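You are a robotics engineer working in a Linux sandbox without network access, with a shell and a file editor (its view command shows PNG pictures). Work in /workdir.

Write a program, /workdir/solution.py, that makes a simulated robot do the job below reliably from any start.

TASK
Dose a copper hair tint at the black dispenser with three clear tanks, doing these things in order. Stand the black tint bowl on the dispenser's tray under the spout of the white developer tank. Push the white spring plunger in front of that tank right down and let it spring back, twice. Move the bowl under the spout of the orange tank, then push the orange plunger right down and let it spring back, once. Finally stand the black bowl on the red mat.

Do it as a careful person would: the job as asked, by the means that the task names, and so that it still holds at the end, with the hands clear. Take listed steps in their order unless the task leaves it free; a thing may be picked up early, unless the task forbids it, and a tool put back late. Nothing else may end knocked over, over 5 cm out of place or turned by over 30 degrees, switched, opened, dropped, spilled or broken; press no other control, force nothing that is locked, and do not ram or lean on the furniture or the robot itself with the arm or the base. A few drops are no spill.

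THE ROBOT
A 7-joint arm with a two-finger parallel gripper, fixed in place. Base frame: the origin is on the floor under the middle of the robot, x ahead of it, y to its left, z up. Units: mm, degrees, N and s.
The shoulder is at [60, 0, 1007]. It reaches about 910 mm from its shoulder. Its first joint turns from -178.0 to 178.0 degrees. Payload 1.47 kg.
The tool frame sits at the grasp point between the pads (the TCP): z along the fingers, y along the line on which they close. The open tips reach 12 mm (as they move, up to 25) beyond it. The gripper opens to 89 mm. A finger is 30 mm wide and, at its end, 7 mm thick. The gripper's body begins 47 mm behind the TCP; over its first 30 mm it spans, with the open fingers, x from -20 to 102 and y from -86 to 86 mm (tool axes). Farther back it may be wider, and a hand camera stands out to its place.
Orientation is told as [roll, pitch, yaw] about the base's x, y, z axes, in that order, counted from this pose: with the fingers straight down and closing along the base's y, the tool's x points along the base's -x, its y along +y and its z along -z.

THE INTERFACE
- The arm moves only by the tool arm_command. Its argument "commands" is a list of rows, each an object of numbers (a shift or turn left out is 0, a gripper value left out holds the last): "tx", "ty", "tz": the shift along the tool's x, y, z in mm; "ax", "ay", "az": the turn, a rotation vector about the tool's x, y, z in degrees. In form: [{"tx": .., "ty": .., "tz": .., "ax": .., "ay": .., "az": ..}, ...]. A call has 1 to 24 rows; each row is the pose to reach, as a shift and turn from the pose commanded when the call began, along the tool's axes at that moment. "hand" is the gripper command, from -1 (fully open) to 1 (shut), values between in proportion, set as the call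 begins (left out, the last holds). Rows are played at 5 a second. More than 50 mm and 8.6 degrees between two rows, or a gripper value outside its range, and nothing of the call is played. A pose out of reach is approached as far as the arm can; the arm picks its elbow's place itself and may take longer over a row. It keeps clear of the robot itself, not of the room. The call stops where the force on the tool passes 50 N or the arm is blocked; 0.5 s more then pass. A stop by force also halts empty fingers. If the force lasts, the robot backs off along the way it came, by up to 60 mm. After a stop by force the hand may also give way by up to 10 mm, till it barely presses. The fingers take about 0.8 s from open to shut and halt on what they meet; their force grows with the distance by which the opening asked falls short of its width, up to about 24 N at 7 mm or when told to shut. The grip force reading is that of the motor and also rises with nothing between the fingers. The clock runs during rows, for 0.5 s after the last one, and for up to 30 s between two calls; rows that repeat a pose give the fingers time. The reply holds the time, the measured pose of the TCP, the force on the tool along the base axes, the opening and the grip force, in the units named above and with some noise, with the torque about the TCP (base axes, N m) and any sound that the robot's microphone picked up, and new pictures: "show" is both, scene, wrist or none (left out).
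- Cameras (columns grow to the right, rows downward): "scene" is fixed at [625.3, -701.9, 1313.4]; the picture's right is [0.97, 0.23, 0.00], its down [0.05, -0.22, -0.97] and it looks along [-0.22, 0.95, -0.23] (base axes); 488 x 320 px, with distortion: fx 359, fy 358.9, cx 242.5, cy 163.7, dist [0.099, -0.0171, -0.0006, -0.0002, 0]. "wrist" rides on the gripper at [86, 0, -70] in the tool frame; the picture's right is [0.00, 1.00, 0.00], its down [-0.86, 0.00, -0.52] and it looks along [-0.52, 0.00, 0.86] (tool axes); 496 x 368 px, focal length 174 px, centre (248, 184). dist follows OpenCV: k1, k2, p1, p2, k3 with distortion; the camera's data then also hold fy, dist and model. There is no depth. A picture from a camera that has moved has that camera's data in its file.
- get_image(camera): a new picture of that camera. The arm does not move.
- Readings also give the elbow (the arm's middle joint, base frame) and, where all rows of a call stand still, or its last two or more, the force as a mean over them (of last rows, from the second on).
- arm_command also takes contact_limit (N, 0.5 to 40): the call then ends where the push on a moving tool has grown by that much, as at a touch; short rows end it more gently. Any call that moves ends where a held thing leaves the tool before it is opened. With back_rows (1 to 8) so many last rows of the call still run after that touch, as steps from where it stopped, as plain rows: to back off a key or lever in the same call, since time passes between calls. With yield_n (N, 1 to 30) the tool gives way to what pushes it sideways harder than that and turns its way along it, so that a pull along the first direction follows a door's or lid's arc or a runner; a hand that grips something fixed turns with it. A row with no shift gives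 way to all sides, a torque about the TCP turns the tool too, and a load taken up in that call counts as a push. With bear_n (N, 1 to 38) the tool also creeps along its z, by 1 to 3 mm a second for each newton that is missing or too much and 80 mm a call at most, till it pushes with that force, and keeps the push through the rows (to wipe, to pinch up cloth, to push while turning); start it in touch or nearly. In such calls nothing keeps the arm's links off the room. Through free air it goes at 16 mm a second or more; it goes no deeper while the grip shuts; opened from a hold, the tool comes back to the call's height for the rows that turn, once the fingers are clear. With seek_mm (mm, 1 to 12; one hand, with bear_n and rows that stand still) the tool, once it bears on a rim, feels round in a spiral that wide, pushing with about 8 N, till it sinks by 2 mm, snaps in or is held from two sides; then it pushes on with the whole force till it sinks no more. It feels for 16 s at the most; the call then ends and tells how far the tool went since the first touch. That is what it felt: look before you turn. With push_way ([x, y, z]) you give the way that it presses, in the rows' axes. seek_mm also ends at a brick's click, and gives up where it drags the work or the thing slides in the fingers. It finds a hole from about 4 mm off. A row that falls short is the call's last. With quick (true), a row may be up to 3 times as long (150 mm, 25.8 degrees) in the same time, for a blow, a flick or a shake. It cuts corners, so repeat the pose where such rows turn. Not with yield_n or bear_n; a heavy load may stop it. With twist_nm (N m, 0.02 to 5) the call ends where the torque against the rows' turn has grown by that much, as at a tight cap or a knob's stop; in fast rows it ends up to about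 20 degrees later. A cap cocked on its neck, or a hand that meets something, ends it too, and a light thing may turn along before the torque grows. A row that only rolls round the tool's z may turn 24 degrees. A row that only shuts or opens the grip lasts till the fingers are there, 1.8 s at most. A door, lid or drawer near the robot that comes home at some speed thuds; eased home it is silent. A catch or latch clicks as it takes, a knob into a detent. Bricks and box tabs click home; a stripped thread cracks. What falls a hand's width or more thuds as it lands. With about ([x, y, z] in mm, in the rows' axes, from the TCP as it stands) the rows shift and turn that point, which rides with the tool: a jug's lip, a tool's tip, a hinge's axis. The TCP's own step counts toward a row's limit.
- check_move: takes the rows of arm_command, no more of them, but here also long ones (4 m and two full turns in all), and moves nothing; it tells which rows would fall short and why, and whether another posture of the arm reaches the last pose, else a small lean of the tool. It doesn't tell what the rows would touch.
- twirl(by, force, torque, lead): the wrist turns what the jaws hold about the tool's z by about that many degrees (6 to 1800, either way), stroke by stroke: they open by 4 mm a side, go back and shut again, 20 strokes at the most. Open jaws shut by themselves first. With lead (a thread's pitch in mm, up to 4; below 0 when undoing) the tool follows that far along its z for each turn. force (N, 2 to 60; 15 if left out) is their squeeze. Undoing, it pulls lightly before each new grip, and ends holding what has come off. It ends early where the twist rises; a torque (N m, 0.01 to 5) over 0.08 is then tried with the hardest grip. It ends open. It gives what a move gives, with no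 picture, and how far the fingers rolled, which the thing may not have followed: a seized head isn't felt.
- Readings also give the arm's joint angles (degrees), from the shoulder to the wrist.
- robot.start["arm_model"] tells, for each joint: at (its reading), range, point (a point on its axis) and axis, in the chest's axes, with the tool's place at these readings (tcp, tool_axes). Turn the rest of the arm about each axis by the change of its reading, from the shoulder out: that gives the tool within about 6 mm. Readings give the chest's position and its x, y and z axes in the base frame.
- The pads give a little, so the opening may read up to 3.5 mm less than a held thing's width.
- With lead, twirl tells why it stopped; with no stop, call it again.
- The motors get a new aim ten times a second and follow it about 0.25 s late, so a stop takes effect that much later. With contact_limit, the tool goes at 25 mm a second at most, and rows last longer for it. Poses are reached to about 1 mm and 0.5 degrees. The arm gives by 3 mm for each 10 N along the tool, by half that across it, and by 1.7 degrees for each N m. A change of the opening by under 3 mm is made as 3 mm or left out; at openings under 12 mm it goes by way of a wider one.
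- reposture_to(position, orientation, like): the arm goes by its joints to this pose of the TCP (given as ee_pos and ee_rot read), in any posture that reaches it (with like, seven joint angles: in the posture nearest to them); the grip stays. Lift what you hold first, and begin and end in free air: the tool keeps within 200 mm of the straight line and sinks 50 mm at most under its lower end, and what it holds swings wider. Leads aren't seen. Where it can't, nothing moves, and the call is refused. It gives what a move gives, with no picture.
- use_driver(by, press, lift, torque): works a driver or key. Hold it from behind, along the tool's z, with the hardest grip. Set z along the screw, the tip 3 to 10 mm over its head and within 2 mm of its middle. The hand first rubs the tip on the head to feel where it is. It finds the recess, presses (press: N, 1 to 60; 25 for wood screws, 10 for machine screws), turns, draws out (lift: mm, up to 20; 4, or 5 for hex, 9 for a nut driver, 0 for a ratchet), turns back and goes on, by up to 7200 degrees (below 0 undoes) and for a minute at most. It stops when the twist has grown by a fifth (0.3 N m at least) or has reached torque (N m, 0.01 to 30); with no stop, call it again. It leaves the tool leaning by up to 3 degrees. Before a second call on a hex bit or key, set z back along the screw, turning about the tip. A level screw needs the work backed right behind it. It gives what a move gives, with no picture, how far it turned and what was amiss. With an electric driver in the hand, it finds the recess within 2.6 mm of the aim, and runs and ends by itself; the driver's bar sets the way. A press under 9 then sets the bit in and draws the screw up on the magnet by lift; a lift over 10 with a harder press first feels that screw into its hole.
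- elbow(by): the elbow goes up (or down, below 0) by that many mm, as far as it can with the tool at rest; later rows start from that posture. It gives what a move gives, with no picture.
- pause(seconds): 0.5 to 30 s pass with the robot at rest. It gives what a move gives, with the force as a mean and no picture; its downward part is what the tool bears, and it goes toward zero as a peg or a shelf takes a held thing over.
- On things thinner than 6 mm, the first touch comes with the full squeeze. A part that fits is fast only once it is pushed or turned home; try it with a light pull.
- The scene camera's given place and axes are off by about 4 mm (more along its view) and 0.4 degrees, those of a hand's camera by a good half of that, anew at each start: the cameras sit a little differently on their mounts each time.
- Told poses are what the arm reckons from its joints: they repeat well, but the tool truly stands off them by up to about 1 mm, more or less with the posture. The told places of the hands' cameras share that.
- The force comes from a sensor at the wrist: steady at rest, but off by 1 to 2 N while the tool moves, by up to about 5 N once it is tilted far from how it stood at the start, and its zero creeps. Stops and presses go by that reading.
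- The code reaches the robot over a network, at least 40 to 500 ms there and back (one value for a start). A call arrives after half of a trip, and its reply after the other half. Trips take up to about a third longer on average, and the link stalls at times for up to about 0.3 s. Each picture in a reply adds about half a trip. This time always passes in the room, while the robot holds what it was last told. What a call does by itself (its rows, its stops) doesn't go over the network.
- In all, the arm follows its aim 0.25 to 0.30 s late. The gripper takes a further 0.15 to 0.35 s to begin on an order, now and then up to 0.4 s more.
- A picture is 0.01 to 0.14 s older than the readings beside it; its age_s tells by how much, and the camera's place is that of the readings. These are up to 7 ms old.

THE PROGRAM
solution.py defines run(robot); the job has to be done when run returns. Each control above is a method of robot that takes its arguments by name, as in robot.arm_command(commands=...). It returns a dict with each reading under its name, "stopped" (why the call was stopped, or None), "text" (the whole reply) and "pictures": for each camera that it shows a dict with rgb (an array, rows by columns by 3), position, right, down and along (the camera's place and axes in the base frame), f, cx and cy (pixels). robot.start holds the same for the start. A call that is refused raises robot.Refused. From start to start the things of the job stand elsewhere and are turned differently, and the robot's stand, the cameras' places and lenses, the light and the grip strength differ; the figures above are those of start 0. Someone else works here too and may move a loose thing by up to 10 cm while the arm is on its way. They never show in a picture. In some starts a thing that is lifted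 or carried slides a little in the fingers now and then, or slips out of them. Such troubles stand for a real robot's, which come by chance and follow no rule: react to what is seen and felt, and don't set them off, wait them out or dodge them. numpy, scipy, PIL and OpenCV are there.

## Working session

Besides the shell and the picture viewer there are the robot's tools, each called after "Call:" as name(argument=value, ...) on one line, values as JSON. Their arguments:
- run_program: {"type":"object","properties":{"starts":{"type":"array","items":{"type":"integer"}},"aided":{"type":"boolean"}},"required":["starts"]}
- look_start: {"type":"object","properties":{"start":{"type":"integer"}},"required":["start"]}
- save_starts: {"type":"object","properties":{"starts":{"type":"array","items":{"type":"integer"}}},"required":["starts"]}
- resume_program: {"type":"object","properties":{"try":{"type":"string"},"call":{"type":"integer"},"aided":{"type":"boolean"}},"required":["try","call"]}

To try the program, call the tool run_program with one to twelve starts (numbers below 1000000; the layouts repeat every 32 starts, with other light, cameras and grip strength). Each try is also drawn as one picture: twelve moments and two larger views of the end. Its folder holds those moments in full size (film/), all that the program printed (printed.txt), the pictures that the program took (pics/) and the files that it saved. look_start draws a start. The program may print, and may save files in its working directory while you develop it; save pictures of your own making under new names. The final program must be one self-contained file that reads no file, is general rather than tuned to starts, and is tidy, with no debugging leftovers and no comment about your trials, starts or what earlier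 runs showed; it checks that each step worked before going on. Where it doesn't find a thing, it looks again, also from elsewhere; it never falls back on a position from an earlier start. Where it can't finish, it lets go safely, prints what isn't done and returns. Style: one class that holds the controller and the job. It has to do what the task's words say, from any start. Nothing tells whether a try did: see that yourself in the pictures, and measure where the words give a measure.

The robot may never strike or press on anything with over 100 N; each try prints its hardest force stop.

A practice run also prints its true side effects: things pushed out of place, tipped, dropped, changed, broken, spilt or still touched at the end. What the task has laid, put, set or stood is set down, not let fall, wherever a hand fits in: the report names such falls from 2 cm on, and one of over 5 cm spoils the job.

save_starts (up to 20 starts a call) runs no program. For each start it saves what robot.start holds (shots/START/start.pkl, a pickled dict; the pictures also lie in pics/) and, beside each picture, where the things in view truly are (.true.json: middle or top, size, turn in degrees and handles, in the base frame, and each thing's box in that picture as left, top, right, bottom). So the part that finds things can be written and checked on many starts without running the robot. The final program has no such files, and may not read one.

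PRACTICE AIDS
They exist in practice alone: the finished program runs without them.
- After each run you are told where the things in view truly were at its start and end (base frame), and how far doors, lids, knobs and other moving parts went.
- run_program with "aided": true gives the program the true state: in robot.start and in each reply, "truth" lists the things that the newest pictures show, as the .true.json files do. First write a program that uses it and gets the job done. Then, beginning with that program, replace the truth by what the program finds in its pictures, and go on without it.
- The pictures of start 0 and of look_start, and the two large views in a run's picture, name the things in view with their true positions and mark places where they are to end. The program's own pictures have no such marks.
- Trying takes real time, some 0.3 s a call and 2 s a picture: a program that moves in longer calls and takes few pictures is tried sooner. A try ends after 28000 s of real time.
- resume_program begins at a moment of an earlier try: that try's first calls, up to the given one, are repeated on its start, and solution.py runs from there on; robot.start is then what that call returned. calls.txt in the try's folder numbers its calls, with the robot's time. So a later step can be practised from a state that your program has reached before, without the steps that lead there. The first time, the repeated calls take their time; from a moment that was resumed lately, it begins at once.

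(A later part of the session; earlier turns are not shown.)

Call:
run_program(starts=[1018,1019,1020,1021,1022,1023,1030,1034,1036,1040,1041,1048])

```text
start 1018: the program ran to its end; ended at 248 s after 102 calls; force stops 0; side effects: none; picture: runs/010_start1018/film.png
truly, at the start (base frame, mm): tint bowl middle [546.0, 23.0, 905.0], turned -83.0 degrees; tray under the cream developer spout top [757.0, -156.0, 892.0], turned -135.0 degrees; cream developer pump middle [757.0, -156.0, 1113.0], slid to -0.0 (shut 0.0, open 22.0); tray under the copper tint spout top [654.0, -258.0, 892.0], turned -135.0 degrees; copper tint pump middle [654.0, -258.0, 1113.0], slid to -0.0 (shut 0.0, open 22.0); heat mat middle [434.0, -144.0, 883.0], turned -135.0 degrees; brown tint pump middle [552.0, -361.0, 1113.0], slid to -0.0 (shut 0.0, open 22.0); tint brush middle [247.0, -219.0, 884.0], turned -132.0 degrees
truly, at the end (base frame, mm): tint bowl middle [427.0, -155.0, 912.0], turned -124.0 degrees; tray under the cream developer spout top [757.0, -156.0, 892.0], turned -135.0 degrees; cream developer pump middle [757.0, -156.0, 1113.0], slid to -0.0 (shut 0.0, open 22.0); tray under the copper tint spout top [654.0, -258.0, 892.0], turned -135.0 degrees; copper tint pump middle [654.0, -258.0, 1113.0], slid to -0.0 (shut 0.0, open 22.0); heat mat middle [434.0, -144.0, 883.0], turned -135.0 degrees; brown tint pump middle [552.0, -361.0, 1113.0], slid to -0.0 (shut 0.0, open 22.0); tint dispenser middle [679.0, -283.0, 1072.0], turned -135.0 degrees
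truly, parts that move: cream developer pump slides from 0 (shut) to 22 (open) mm: -0 at the start, -0 to 22 on the way, -0 at the end; copper tint pump slides from 0 (shut) to 22 (open) mm: -0 at the start, -0 to 22 on the way, -0 at the end; brown tint pump slides from 0 (shut) to 22 (open) mm: -0 at the start, -0 to -0 on the way, -0 at the end; tint mixer head slides from 0 (shut) to 105 (open) mm: -0 at the start, -0 to -0 on the way, -0 at the end; tint mixer paddle turns from 0 (shut) to 360 (open) degrees: -0 at the start, -0 to -0 on the way, -0 at the end; tinting chest first drawer slides from 0 (shut) to 376 (open) mm: 0 at the start, 0 to 0 on the way, 0 at the end; tinting chest second drawer slides from 0 (shut) to 376 (open) mm: 0 at the start, 0 to 0 on the way, 0 at the end; tint mixer start button slides from 0 (shut) to 2 (open) mm: -0 at the start, -0 to -0 on the way, -0 at the end
The tint is dosed and the bowl stands on the mat.
clock 247.5 calls 102 cpu 24

start 1019: the program ran to its end; ended at 229 s after 102 calls; force stops 0; side effects: none; picture: runs/010_start1019/film.png
truly, at the start (base frame, mm): tint bowl middle [421.0, -269.0, 905.0], turned 123.0 degrees; tray under the cream developer spout top [645.0, -275.0, 892.0], turned -90.0 degrees; cream developer pump middle [645.0, -275.0, 1113.0], slid to -0.0 (shut 0.0, open 22.0); tray under the copper tint spout top [645.0, -420.0, 892.0], turned -90.0 degrees; copper tint pump middle [645.0, -420.0, 1113.0], slid to -0.0 (shut 0.0, open 22.0); heat mat middle [409.0, -495.0, 883.0], turned -90.0 degrees
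truly, at the end (base frame, mm): tint bowl middle [416.0, -483.0, 912.0], turned 58.0 degrees; tray under the cream developer spout top [645.0, -275.0, 892.0], turned -90.0 degrees; cream developer pump middle [645.0, -275.0, 1113.0], slid to -0.0 (shut 0.0, open 22.0); tray under the copper tint spout top [645.0, -420.0, 892.0], turned -90.0 degrees; copper tint pump middle [645.0, -420.0, 1113.0], slid to -0.0 (shut 0.0, open 22.0); heat mat middle [409.0, -495.0, 883.0], turned -90.0 degrees; brown tint pump middle [645.0, -565.0, 1113.0], slid to -0.0 (shut 0.0, open 22.0); tint dispenser middle [680.0, -420.0, 1072.0], turned -90.0 degrees
truly, parts that move: cream developer pump slides from 0 (shut) to 22 (open) mm: -0 at the start, -0 to 22 on the way, -0 at the end; copper tint pump slides from 0 (shut) to 22 (open) mm: -0 at the start, -0 to 22 on the way, -0 at the end; brown tint pump slides from 0 (shut) to 22 (open) mm: -0 at the start, -0 to -0 on the way, -0 at the end; tinting chest first drawer slides from 0 (shut) to 376 (open) mm: 0 at the start, 0 to 0 on the way, 0 at the end; tint mixer paddle turns from 0 (shut) to 360 (open) degrees: -0 at the start, -0 to -0 on the way, -0 at the end; tint mixer head slides from 0 (shut) to 105 (open) mm: -0 at the start, -0 to -0 on the way, -0 at the end; tint mixer start button slides from 0 (shut) to 2 (open) mm: -0 at the start, -0 to -0 on the way, -0 at the end
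The tint is dosed and the bowl stands on the mat.
clock 228.9 calls 102 cpu 23

start 1020: the program ran to its end; ended at 217 s after 101 calls; force stops 0; side effects: none; picture: runs/010_start1020/film.png
truly, at the start (base frame, mm): tint bowl middle [534.0, 34.0, 905.0], turned -52.0 degrees; tray under the cream developer spout top [757.0, -155.0, 892.0], turned -135.0 degrees; cream developer pump middle [757.0, -155.0, 1113.0], slid to -0.0 (shut 0.0, open 22.0); tray under the copper tint spout top [654.0, -258.0, 892.0], turned -135.0 degrees; copper tint pump middle [654.0, -258.0, 1113.0], slid to -0.0 (shut 0.0, open 22.0); heat mat middle [434.0, -144.0, 883.0], turned -135.0 degrees; brown tint pump middle [552.0, -361.0, 1113.0], slid to -0.0 (shut 0.0, open 22.0); tint brush middle [247.0, -219.0, 884.0], turned -132.0 degrees; test strand tile middle [311.0, -283.0, 883.0], turned -135.0 degrees
truly, at the end (base frame, mm): tint bowl middle [426.0, -155.0, 912.0], turned -125.0 degrees; tray under the cream developer spout top [757.0, -155.0, 892.0], turned -135.0 degrees; cream developer pump middle [757.0, -155.0, 1113.0], slid to -0.0 (shut 0.0, open 22.0); tray under the copper tint spout top [654.0, -258.0, 892.0], turned -135.0 degrees; copper tint pump middle [654.0, -258.0, 1113.0], slid to -0.0 (shut 0.0, open 22.0); heat mat middle [434.0, -144.0, 883.0], turned -135.0 degrees; brown tint pump middle [552.0, -361.0, 1113.0], slid to -0.0 (shut 0.0, open 22.0); tint dispenser middle [679.0, -283.0, 1072.0], turned -135.0 degrees; test strand tile middle [311.0, -283.0, 883.0], turned -135.0 degrees
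truly, parts that move: cream developer pump slides from 0 (shut) to 22 (open) mm: -0 at the start, -0 to 22 on the way, -0 at the end; copper tint pump slides from 0 (shut) to 22 (open) mm: -0 at the start, -0 to 22 on the way, -0 at the end; brown tint pump slides from 0 (shut) to 22 (open) mm: -0 at the start, -0 to -0 on the way, -0 at the end; tinting chest first drawer slides from 0 (shut) to 376 (open) mm: 0 at the start, 0 to 0 on the way, 0 at the end; tinting chest second drawer slides from 0 (shut) to 376 (open) mm: 0 at the start, 0 to 0 on the way, 0 at the end; tint mixer paddle turns from 0 (shut) to 360 (open) degrees: -0 at the start, -0 to -0 on the way, -0 at the end; tint mixer head slides from 0 (shut) to 105 (open) mm: -0 at the start, -0 to -0 on the way, -0 at the end; tint mixer start button slides from 0 (shut) to 2 (open) mm: -0 at the start, -0 to -0 on the way, -0 at the end
The tint is dosed and the bowl stands on the mat.
clock 216.5 calls 101 cpu 23

start 1021: the program ran to its end; ended at 238 s after 104 calls; force stops 0; side effects: none; picture: runs/010_start1021/film.png
truly, at the start (base frame, mm): tint bowl middle [244.0, -304.0, 905.0], turned 63.0 degrees; tray under the cream developer spout top [275.0, -595.0, 892.0], turned 180.0 degrees; cream developer pump middle [275.0, -595.0, 1113.0], slid to -0.0 (shut 0.0, open 22.0); tray under the copper tint spout top [130.0, -595.0, 892.0], turned 180.0 degrees; copper tint pump middle [130.0, -595.0, 1113.0], slid to -0.0 (shut 0.0, open 22.0); heat mat middle [55.0, -359.0, 883.0], turned 180.0 degrees; brown tint pump middle [-15.0, -595.0, 1113.0], slid to -0.0 (shut 0.0, open 22.0); test strand tile middle [-130.0, -370.0, 883.0], turned 180.0 degrees;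 tint brush middle [-130.0, -279.0, 884.0], turned -177.0 degrees; tint mixer head middle [-220.0, -603.0, 1040.0], slid to -0.0 (shut 0.0, open 105.0); tint mixer paddle middle [-220.0, -570.0, 946.0], turned to -0.0 degrees (shut 0.0, open 360.0)
truly, at the end (base frame, mm): tint bowl middle [67.0, -346.0, 912.0], turned 41.0 degrees; tray under the cream developer spout top [275.0, -595.0, 892.0], turned 180.0 degrees; cream developer pump middle [275.0, -595.0, 1113.0], slid to -0.0 (shut 0.0, open 22.0); tray under the copper tint spout top [130.0, -595.0, 892.0], turned 180.0 degrees; copper tint pump middle [130.0, -595.0, 1113.0], slid to -0.0 (shut 0.0, open 22.0); heat mat middle [55.0, -359.0, 883.0], turned 180.0 degrees; brown tint pump middle [-15.0, -595.0, 1113.0], slid to -0.0 (shut 0.0, open 22.0); tint dispenser middle [130.0, -630.0, 1072.0], turned 180.0 degrees
truly, parts that move: cream developer pump slides from 0 (shut) to 22 (open) mm: -0 at the start, -0 to 22 on the way, -0 at the end; copper tint pump slides from 0 (shut) to 22 (open) mm: -0 at the start, -0 to 22 on the way, -0 at the end; brown tint pump slides from 0 (shut) to 22 (open) mm: -0 at the start, -0 to -0 on the way, -0 at the end; tint mixer head slides from 0 (shut) to 105 (open) mm: -0 at the start, -0 to -0 on the way, -0 at the end; tint mixer paddle turns from 0 (shut) to 360 (open) degrees: -0 at the start, -0 to -0 on the way, -0 at the end; tinting chest first drawer slides from 0 (shut) to 376 (open) mm: 0 at the start, 0 to 0 on the way, 0 at the end; tinting chest second drawer slides from 0 (shut) to 376 (open) mm: 0 at the start, 0 to 0 on the way, 0 at the end; tint mixer start button slides from 0 (shut) to 2 (open) mm: -0 at the start, -0 to -0 on the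 way, -0 at the end
The tint is dosed and the bowl stands on the mat.
clock 237.8 calls 104 cpu 26

start 1022: the program ran to its end; ended at 266 s after 117 calls; force stops 0; side effects: none; picture: runs/010_start1022/film.png
truly, at the start (base frame, mm): tint bowl middle [538.0, 17.0, 905.0], turned 67.0 degrees; tray under the cream developer spout top [757.0, -156.0, 892.0], turned -135.0 degrees; cream developer pump middle [757.0, -156.0, 1113.0], slid to -0.0 (shut 0.0, open 22.0); tray under the copper tint spout top [654.0, -258.0, 892.0], turned -135.0 degrees; copper tint pump middle [654.0, -258.0, 1113.0], slid to -0.0 (shut 0.0, open 22.0); heat mat middle [434.0, -144.0, 883.0], turned -135.0 degrees
truly, at the end (base frame, mm): tint bowl middle [450.0, -138.0, 912.0], turned 7.0 degrees; tray under the cream developer spout top [757.0, -156.0, 892.0], turned -135.0 degrees; cream developer pump middle [757.0, -156.0, 1113.0], slid to -0.0 (shut 0.0, open 22.0); tray under the copper tint spout top [654.0, -258.0, 892.0], turned -135.0 degrees; copper tint pump middle [654.0, -258.0, 1113.0], slid to -0.0 (shut 0.0, open 22.0); heat mat middle [434.0, -144.0, 883.0], turned -135.0 degrees; brown tint pump middle [552.0, -361.0, 1113.0], slid to -0.0 (shut 0.0, open 22.0); tint dispenser middle [679.0, -283.0, 1072.0], turned -135.0 degrees
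truly, parts that move: cream developer pump slides from 0 (shut) to 22 (open) mm: -0 at the start, -0 to 22 on the way, -0 at the end; copper tint pump slides from 0 (shut) to 22 (open) mm: -0 at the start, -0 to 22 on the way, -0 at the end; brown tint pump slides from 0 (shut) to 22 (open) mm: -0 at the start, -0 to -0 on the way, -0 at the end; tinting chest first drawer slides from 0 (shut) to 376 (open) mm: 0 at the start, 0 to 0 on the way, 0 at the end; tint mixer head slides from 0 (shut) to 105 (open) mm: -0 at the start, -0 to -0 on the way, -0 at the end; tint mixer paddle turns from 0 (shut) to 360 (open) degrees: -0 at the start, -0 to -0 on the way, -0 at the end; tinting chest second drawer slides from 0 (shut) to 376 (open) mm: 0 at the start, 0 to 0 on the way, 0 at the end; tint mixer start button slides from 0 (shut) to 2 (open) mm: -0 at the start, -0 to -0 on the way, -0 at the end
The tint is dosed and the bowl stands on the mat.
clock 266.0 calls 117 cpu 28

start 1023: the program ran to its end; ended at 206 s after 99 calls; force stops 0; side effects: none; picture: runs/010_start1023/film.png
truly, at the start (base frame, mm): tint bowl middle [321.0, -453.0, 905.0], turned -47.0 degrees; tray under the cream developer spout top [595.0, -425.0, 892.0], turned -90.0 degrees; cream developer pump middle [595.0, -425.0, 1113.0], slid to -0.0 (shut 0.0, open 22.0); tray under the copper tint spout top [595.0, -570.0, 892.0], turned -90.0 degrees; copper tint pump middle [595.0, -570.0, 1113.0], slid to -0.0 (shut 0.0, open 22.0); heat mat middle [359.0, -645.0, 883.0], turned -90.0 degrees
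truly, at the end (base frame, mm): tint bowl middle [355.0, -655.0, 912.0], turned -81.0 degrees; tray under the cream developer spout top [595.0, -425.0, 892.0], turned -90.0 degrees; cream developer pump middle [595.0, -425.0, 1113.0], slid to -0.0 (shut 0.0, open 22.0); tray under the copper tint spout top [595.0, -570.0, 892.0], turned -90.0 degrees; copper tint pump middle [595.0, -570.0, 1113.0], slid to -0.0 (shut 0.0, open 22.0); heat mat middle [359.0, -645.0, 883.0], turned -90.0 degrees; brown tint pump middle [595.0, -715.0, 1113.0], slid to -0.0 (shut 0.0, open 22.0); tint dispenser middle [630.0, -570.0, 1072.0], turned -90.0 degrees
truly, parts that move: cream developer pump slides from 0 (shut) to 22 (open) mm: -0 at the start, -0 to 22 on the way, -0 at the end; copper tint pump slides from 0 (shut) to 22 (open) mm: -0 at the start, -0 to 22 on the way, -0 at the end; brown tint pump slides from 0 (shut) to 22 (open) mm: -0 at the start, -0 to -0 on the way, -0 at the end; tinting chest first drawer slides from 0 (shut) to 376 (open) mm: 0 at the start, 0 to 0 on the way, 0 at the end; tint mixer paddle turns from 0 (shut) to 360 (open) degrees: -0 at the start, -0 to -0 on the way, -0 at the end; tint mixer head slides from 0 (shut) to 105 (open) mm: -0 at the start, -0 to -0 on the way, -0 at the end; tint mixer start button slides from 0 (shut) to 2 (open) mm: -0 at the start, -0 to -0 on the way, -0 at the end
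The tint is dosed and the bowl stands on the mat.
clock 205.7 calls 99 cpu 22

start 1030: the program ran to its end; ended at 233 s after 99 calls; force stops 0; side effects: none; picture: runs/010_start1030/film.png
truly, at the start (base frame, mm): tint bowl middle [347.0, -455.0, 905.0], turned 93.0 degrees; tray under the cream developer spout top [325.0, -745.0, 892.0], turned 180.0 degrees; cream developer pump middle [325.0, -745.0, 1113.0], slid to -0.0 (shut 0.0, open 22.0); tray under the copper tint spout top [180.0, -745.0, 892.0], turned 180.0 degrees; copper tint pump middle [180.0, -745.0, 1113.0], slid to -0.0 (shut 0.0, open 22.0); heat mat middle [105.0, -509.0, 883.0], turned 180.0 degrees
truly, at the end (base frame, mm): tint bowl middle [122.0, -504.0, 912.0], turned 7.0 degrees; tray under the cream developer spout top [325.0, -745.0, 892.0], turned 180.0 degrees; cream developer pump middle [325.0, -745.0, 1113.0], slid to -0.0 (shut 0.0, open 22.0); tray under the copper tint spout top [180.0, -745.0, 892.0], turned 180.0 degrees; copper tint pump middle [180.0, -745.0, 1113.0], slid to -0.0 (shut 0.0, open 22.0); heat mat middle [105.0, -509.0, 883.0], turned 180.0 degrees; brown tint pump middle [35.0, -745.0, 1113.0], slid to -0.0 (shut 0.0, open 22.0); tint dispenser middle [180.0, -780.0, 1072.0], turned 180.0 degrees
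truly, parts that move: cream developer pump slides from 0 (shut) to 22 (open) mm: -0 at the start, -0 to 22 on the way, -0 at the end; copper tint pump slides from 0 (shut) to 22 (open) mm: -0 at the start, -0 to 22 on the way, -0 at the end; brown tint pump slides from 0 (shut) to 22 (open) mm: -0 at the start, -0 to -0 on the way, -0 at the end; tinting chest first drawer slides from 0 (shut) to 376 (open) mm: 0 at the start, 0 to 0 on the way, 0 at the end; tinting chest second drawer slides from 0 (shut) to 376 (open) mm: 0 at the start, 0 to 0 on the way, 0 at the end; tint mixer paddle turns from 0 (shut) to 360 (open) degrees: -0 at the start, -0 to -0 on the way, -0 at the end; tint mixer head slides from 0 (shut) to 105 (open) mm: -0 at the start, -0 to -0 on the way, -0 at the end; tint mixer start button slides from 0 (shut) to 2 (open) mm: -0 at the start, -0 to -0 on the way, -0 at the end
The tint is dosed and the bowl stands on the mat.
clock 232.5 calls 99 cpu 26

start 1034: the program ran to its end; ended at 298 s after 130 calls; force stops 0; side effects: none; picture: runs/010_start1034/film.png
truly, at the start (base frame, mm): tint bowl middle [567.0, 3.0, 905.0], turned -22.0 degrees; tray under the cream developer spout top [845.0, 25.0, 892.0], turned -90.0 degrees; cream developer pump middle [845.0, 25.0, 1113.0], slid to -0.0 (shut 0.0, open 22.0); tray under the copper tint spout top [845.0, -120.0, 892.0], turned -90.0 degrees; copper tint pump middle [845.0, -120.0, 1113.0], slid to -0.0 (shut 0.0, open 22.0); heat mat middle [609.0, -195.0, 883.0], turned -90.0 degrees
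truly, at the end (base frame, mm): tint bowl middle [604.0, -205.0, 912.0], turned -99.0 degrees; tray under the cream developer spout top [845.0, 25.0, 892.0], turned -90.0 degrees; cream developer pump middle [845.0, 25.0, 1113.0], slid to -0.0 (shut 0.0, open 22.0); tray under the copper tint spout top [845.0, -120.0, 892.0], turned -90.0 degrees; copper tint pump middle [845.0, -120.0, 1113.0], slid to -0.0 (shut 0.0, open 22.0); heat mat middle [609.0, -195.0, 883.0], turned -90.0 degrees; brown tint pump middle [845.0, -265.0, 1113.0], slid to -0.0 (shut 0.0, open 22.0); tint dispenser middle [880.0, -120.0, 1072.0], turned -90.0 degrees
truly, parts that move: cream developer pump slides from 0 (shut) to 22 (open) mm: -0 at the start, -0 to 22 on the way, -0 at the end; copper tint pump slides from 0 (shut) to 22 (open) mm: -0 at the start, -0 to 22 on the way, -0 at the end; brown tint pump slides from 0 (shut) to 22 (open) mm: -0 at the start, -0 to -0 on the way, -0 at the end; tinting chest first drawer slides from 0 (shut) to 376 (open) mm: 0 at the start, 0 to 0 on the way, 0 at the end; tint mixer head slides from 0 (shut) to 105 (open) mm: -0 at the start, -0 to -0 on the way, -0 at the end; tint mixer paddle turns from 0 (shut) to 360 (open) degrees: -0 at the start, -0 to -0 on the way, -0 at the end; tinting chest second drawer slides from 0 (shut) to 376 (open) mm: 0 at the start, 0 to 0 on the way, 0 at the end; tint mixer start button slides from 0 (shut) to 2 (open) mm: -0 at the start, -0 to -0 on the way, -0 at the end
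The tint is dosed and the bowl stands on the mat.
clock 297.4 calls 130 cpu 36

start 1036: the program ran to its end; ended at 217 s after 95 calls; force stops 0; side effects: none; picture: runs/010_start1036/film.png
truly, at the start (base frame, mm): tint bowl middle [667.0, -86.0, 905.0], turned 16.0 degrees; tray under the cream developer spout top [827.0, -226.0, 892.0], turned -135.0 degrees; cream developer pump middle [827.0, -226.0, 1113.0], slid to -0.0 (shut 0.0, open 22.0); tray under the copper tint spout top [725.0, -329.0, 892.0], turned -135.0 degrees; copper tint pump middle [725.0, -329.0, 1113.0], slid to -0.0 (shut 0.0, open 22.0); heat mat middle [505.0, -215.0, 883.0], turned -135.0 degrees
truly, at the end (base frame, mm): tint bowl middle [516.0, -218.0, 912.0], turned -38.0 degrees; tray under the cream developer spout top [827.0, -226.0, 892.0], turned -135.0 degrees; cream developer pump middle [827.0, -226.0, 1113.0], slid to -0.0 (shut 0.0, open 22.0); tray under the copper tint spout top [725.0, -329.0, 892.0], turned -135.0 degrees; copper tint pump middle [725.0, -329.0, 1113.0], slid to -0.0 (shut 0.0, open 22.0); heat mat middle [505.0, -215.0, 883.0], turned -135.0 degrees; brown tint pump middle [622.0, -431.0, 1113.0], slid to -0.0 (shut 0.0, open 22.0); tint dispenser middle [750.0, -353.0, 1072.0], turned -135.0 degrees; test strand tile middle [382.0, -353.0, 883.0], turned -135.0 degrees
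truly, parts that move: cream developer pump slides from 0 (shut) to 22 (open) mm: -0 at the start, -0 to 22 on the way, -0 at the end; copper tint pump slides from 0 (shut) to 22 (open) mm: -0 at the start, -0 to 22 on the way, -0 at the end; brown tint pump slides from 0 (shut) to 22 (open) mm: -0 at the start, -0 to -0 on the way, -0 at the end; tinting chest first drawer slides from 0 (shut) to 376 (open) mm: 0 at the start, 0 to 0 on the way, 0 at the end; tint mixer paddle turns from 0 (shut) to 360 (open) degrees: -0 at the start, -0 to -0 on the way, -0 at the end; tint mixer head slides from 0 (shut) to 105 (open) mm: -0 at the start, -0 to -0 on the way, -0 at the end; tinting chest second drawer slides from 0 (shut) to 376 (open) mm: 0 at the start, 0 to 0 on the way, 0 at the end; tint mixer start button slides from 0 (shut) to 2 (open) mm: -0 at the start, -0 to -0 on the way, -0 at the end
The tint is dosed and the bowl stands on the mat.
clock 216.8 calls 95 cpu 24

start 1040: the program ran to its end; ended at 242 s after 104 calls; force stops 0; side effects: none; picture: runs/010_start1040/film.png
truly, at the start (base frame, mm): tint bowl middle [354.0, -251.0, 905.0], turned 159.0 degrees; tray under the cream developer spout top [595.0, -225.0, 892.0], turned -90.0 degrees; cream developer pump middle [595.0, -225.0, 1113.0], slid to -0.0 (shut 0.0, open 22.0); tray under the copper tint spout top [595.0, -370.0, 892.0], turned -90.0 degrees; copper tint pump middle [595.0, -370.0, 1113.0], slid to -0.0 (shut 0.0, open 22.0); heat mat middle [359.0, -445.0, 883.0], turned -90.0 degrees
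truly, at the end (base frame, mm): tint bowl middle [365.0, -435.0, 912.0], turned 49.0 degrees; tray under the cream developer spout top [595.0, -225.0, 892.0], turned -90.0 degrees; cream developer pump middle [595.0, -225.0, 1113.0], slid to -0.0 (shut 0.0, open 22.0); tray under the copper tint spout top [595.0, -370.0, 892.0], turned -90.0 degrees; copper tint pump middle [595.0, -370.0, 1113.0], slid to -0.0 (shut 0.0, open 22.0); heat mat middle [359.0, -445.0, 883.0], turned -90.0 degrees; brown tint pump middle [595.0, -515.0, 1113.0], slid to -0.0 (shut 0.0, open 22.0); tint dispenser middle [630.0, -370.0, 1072.0], turned -90.0 degrees
truly, parts that move: cream developer pump slides from 0 (shut) to 22 (open) mm: -0 at the start, -0 to 22 on the way, -0 at the end; copper tint pump slides from 0 (shut) to 22 (open) mm: -0 at the start, -0 to 22 on the way, -0 at the end; brown tint pump slides from 0 (shut) to 22 (open) mm: -0 at the start, -0 to -0 on the way, -0 at the end; tinting chest first drawer slides from 0 (shut) to 376 (open) mm: 0 at the start, 0 to 0 on the way, 0 at the end; tint mixer paddle turns from 0 (shut) to 360 (open) degrees: -0 at the start, -0 to -0 on the way, -0 at the end; tint mixer head slides from 0 (shut) to 105 (open) mm: -0 at the start, -0 to -0 on the way, -0 at the end; tint mixer start button slides from 0 (shut) to 2 (open) mm: -0 at the start, -0 to -0 on the way, -0 at the end
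The tint is dosed and the bowl stands on the mat.
clock 242.1 calls 104 cpu 25

start 1041: the program ran to its end; ended at 197 s after 96 calls; force stops 0; side effects: none; picture: runs/010_start1041/film.png
truly, at the start (base frame, mm): tint bowl middle [450.0, -457.0, 905.0], turned 3.0 degrees; tray under the cream developer spout top [475.0, -695.0, 892.0], turned 180.0 degrees; cream developer pump middle [475.0, -695.0, 1113.0], slid to -0.0 (shut 0.0, open 22.0); tray under the copper tint spout top [330.0, -695.0, 892.0], turned 180.0 degrees; copper tint pump middle [330.0, -695.0, 1113.0], slid to -0.0 (shut 0.0, open 22.0); heat mat middle [255.0, -459.0, 883.0], turned 180.0 degrees; tint brush middle [70.0, -380.0, 884.0], turned -177.0 degrees; tint bowl middle [-205.0, -430.0, 905.0], turned 180.0 degrees; test strand tile middle [70.0, -470.0, 883.0], turned 180.0 degrees
truly, at the end (base frame, mm): tint bowl middle [262.0, -469.0, 912.0], turned -57.0 degrees; tray under the cream developer spout top [475.0, -695.0, 892.0], turned 180.0 degrees; cream developer pump middle [475.0, -695.0, 1113.0], slid to -0.0 (shut 0.0, open 22.0); tray under the copper tint spout top [330.0, -695.0, 892.0], turned 180.0 degrees; copper tint pump middle [330.0, -695.0, 1113.0], slid to -0.0 (shut 0.0, open 22.0); heat mat middle [255.0, -459.0, 883.0], turned 180.0 degrees; brown tint pump middle [185.0, -695.0, 1113.0], slid to -0.0 (shut 0.0, open 22.0); tint dispenser middle [330.0, -730.0, 1072.0], turned 180.0 degrees; test strand tile middle [70.0, -470.0, 883.0], turned 180.0 degrees; tint brush middle [70.0, -380.0, 884.0], turned -177.0 degrees
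truly, parts that move: cream developer pump slides from 0 (shut) to 22 (open) mm: -0 at the start, -0 to 22 on the way, -0 at the end; copper tint pump slides from 0 (shut) to 22 (open) mm: -0 at the start, -0 to 22 on the way, -0 at the end; brown tint pump slides from 0 (shut) to 22 (open) mm: -0 at the start, -0 to -0 on the way, -0 at the end; tinting chest first drawer slides from 0 (shut) to 376 (open) mm: 0 at the start, 0 to 0 on the way, 0 at the end; tint mixer head slides from 0 (shut) to 105 (open) mm: -0 at the start, -0 to -0 on the way, -0 at the end; tint mixer paddle turns from 0 (shut) to 360 (open) degrees: -0 at the start, -0 to -0 on the way, -0 at the end; tinting chest second drawer slides from 0 (shut) to 376 (open) mm: 0 at the start, 0 to 0 on the way, 0 at the end; tint mixer start button slides from 0 (shut) to 2 (open) mm: -0 at the start, -0 to -0 on the way, -0 at the end
The tint is dosed and the bowl stands on the mat.
clock 197.1 calls 96 cpu 22

start 1048: the program ran to its end; ended at 198 s after 95 calls; force stops 0; side effects: none; picture: runs/010_start1048/film.png
truly, at the start (base frame, mm): tint bowl middle [540.0, -414.0, 905.0], turned 66.0 degrees; tray under the cream developer spout top [525.0, -645.0, 892.0], turned 180.0 degrees; cream developer pump middle [525.0, -645.0, 1113.0], slid to -0.0 (shut 0.0, open 22.0); tray under the copper tint spout top [380.0, -645.0, 892.0], turned 180.0 degrees; copper tint pump middle [380.0, -645.0, 1113.0], slid to -0.0 (shut 0.0, open 22.0); heat mat middle [305.0, -409.0, 883.0], turned 180.0 degrees; tint brush middle [120.0, -330.0, 884.0], turned -177.0 degrees; brown tint pump middle [235.0, -645.0, 1113.0], slid to -0.0 (shut 0.0, open 22.0); test strand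 tile middle [120.0, -420.0, 883.0], turned 180.0 degrees; tint mixer head middle [30.0, -653.0, 1040.0], slid to -0.0 (shut 0.0, open 105.0)
truly, at the end (base frame, mm): tint bowl middle [317.0, -413.0, 912.0], turned -24.0 degrees; tray under the cream developer spout top [525.0, -645.0, 892.0], turned 180.0 degrees; cream developer pump middle [525.0, -645.0, 1113.0], slid to -0.0 (shut 0.0, open 22.0); tray under the copper tint spout top [380.0, -645.0, 892.0], turned 180.0 degrees; copper tint pump middle [380.0, -645.0, 1113.0], slid to -0.0 (shut 0.0, open 22.0); heat mat middle [305.0, -409.0, 883.0], turned 180.0 degrees; brown tint pump middle [235.0, -645.0, 1113.0], slid to -0.0 (shut 0.0, open 22.0); tint dispenser middle [380.0, -680.0, 1072.0], turned 180.0 degrees; test strand tile middle [120.0, -420.0, 883.0], turned 180.0 degrees
truly, parts that move: cream developer pump slides from 0 (shut) to 22 (open) mm: -0 at the start, -0 to 22 on the way, -0 at the end; copper tint pump slides from 0 (shut) to 22 (open) mm: -0 at the start, -0 to 22 on the way, -0 at the end; brown tint pump slides from 0 (shut) to 22 (open) mm: -0 at the start, -0 to -0 on the way, -0 at the end; tint mixer head slides from 0 (shut) to 105 (open) mm: -0 at the start, -0 to -0 on the way, -0 at the end; tinting chest first drawer slides from 0 (shut) to 376 (open) mm: 0 at the start, 0 to 0 on the way, 0 at the end; tint mixer paddle turns from 0 (shut) to 360 (open) degrees: -0 at the start, -0 to -0 on the way, -0 at the end; tinting chest second drawer slides from 0 (shut) to 376 (open) mm: 0 at the start, 0 to 0 on the way, 0 at the end; tint mixer start button slides from 0 (shut) to 2 (open) mm: -0 at the start, -0 to -0 on the way, -0 at the end
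The tint is dosed and the bowl stands on the mat.
clock 197.7 calls 95 cpu 20
```

```bash
cd /workdir; ls; python lg.py 010 | cut -c1-220 | head -220
```

```text
aided.py
base.py
clear.py
core.py
ends.py
final.py
final_v1.py
geo.py
kin.py
lg.py
mk.sh
mont.py
o1.txt
o2.txt
pics
recs.py
rect.py
runs
shots
solution.py
src
start0
summ.py
summ2.py
t_bowl.py
t_bundle.py
t_cache.py
t_clear.py
t_coarse.py
t_dbg.py
t_dims.py
t_empty.py
t_fit.py
t_mask.py
t_moved.py
t_plan.py
t_plan2.py
t_pv.py
t_rim.py
t_ring.py
t_ring2.py
t_ring3.py
t_ring4.py
t_see.py
t_show.py
t_show2.py
t_sim.py
t_stat.py
t_tab.py
t_tab2.py
t_tab3.py
t_tilt.py
t_tray.py
t_truth.py
v
views.pkl
1018 C P s s C P s C | min 0.52 clock 247.5 calls 102 cpu 24
1019 C P s moved(rec10 7mm 6deg) s C moved(rec13 8mm 4deg) P s C moved(rec21 6mm 0deg) | min 0.52 clock 228.9 calls 102 cpu 23
1020 C P s s C P s C | min 0.50 clock 216.5 calls 101 cpu 23
1021 C P s s C P s C | min 0.47 clock 237.8 calls 104 cpu 26
1022 C P s s C C P s C | min 0.55 clock 266.0 calls 117 cpu 28
1023 C P s moved(rec10 6mm 6deg) s C moved(rec13 8mm 0deg) P s C moved(rec19 5mm 2deg) | min 0.44 clock 205.7 calls 99 cpu 22
1030 C P s s C moved(rec13 5mm 0deg) P s C | min 0.41 clock 232.5 calls 99 cpu 26
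1034 C P s moved(rec10 12mm 6deg) C moved(rec13 10mm 2deg) P s C moved(rec19 7mm 2deg) P s C moved(rec25 5mm 0deg) | min 0.51 clock 297.4 calls 130 cpu 36
1036 moved(rec5 0mm 60deg) C P s s C P s C moved(rec19 5mm 4deg) | min 0.55 clock 216.8 calls 95 cpu 24
1040 C P s s C P s C REFUSED#99 REFUSED#101 | min 0.53 clock 242.1 calls 104 cpu 25
1041 moved(rec5 2mm 94deg) C P s moved(rec10 7mm 4deg) s C moved(rec11 6mm 4deg) P s nobowl(rec16 0.22 0.47) C | min 0.52 clock 197.1 calls 96 cpu 22
1048 nobowl(rec4 0.22 0.39) C P s s C P s C | min 0.53 clock 197.7 calls 95 cpu 20
```

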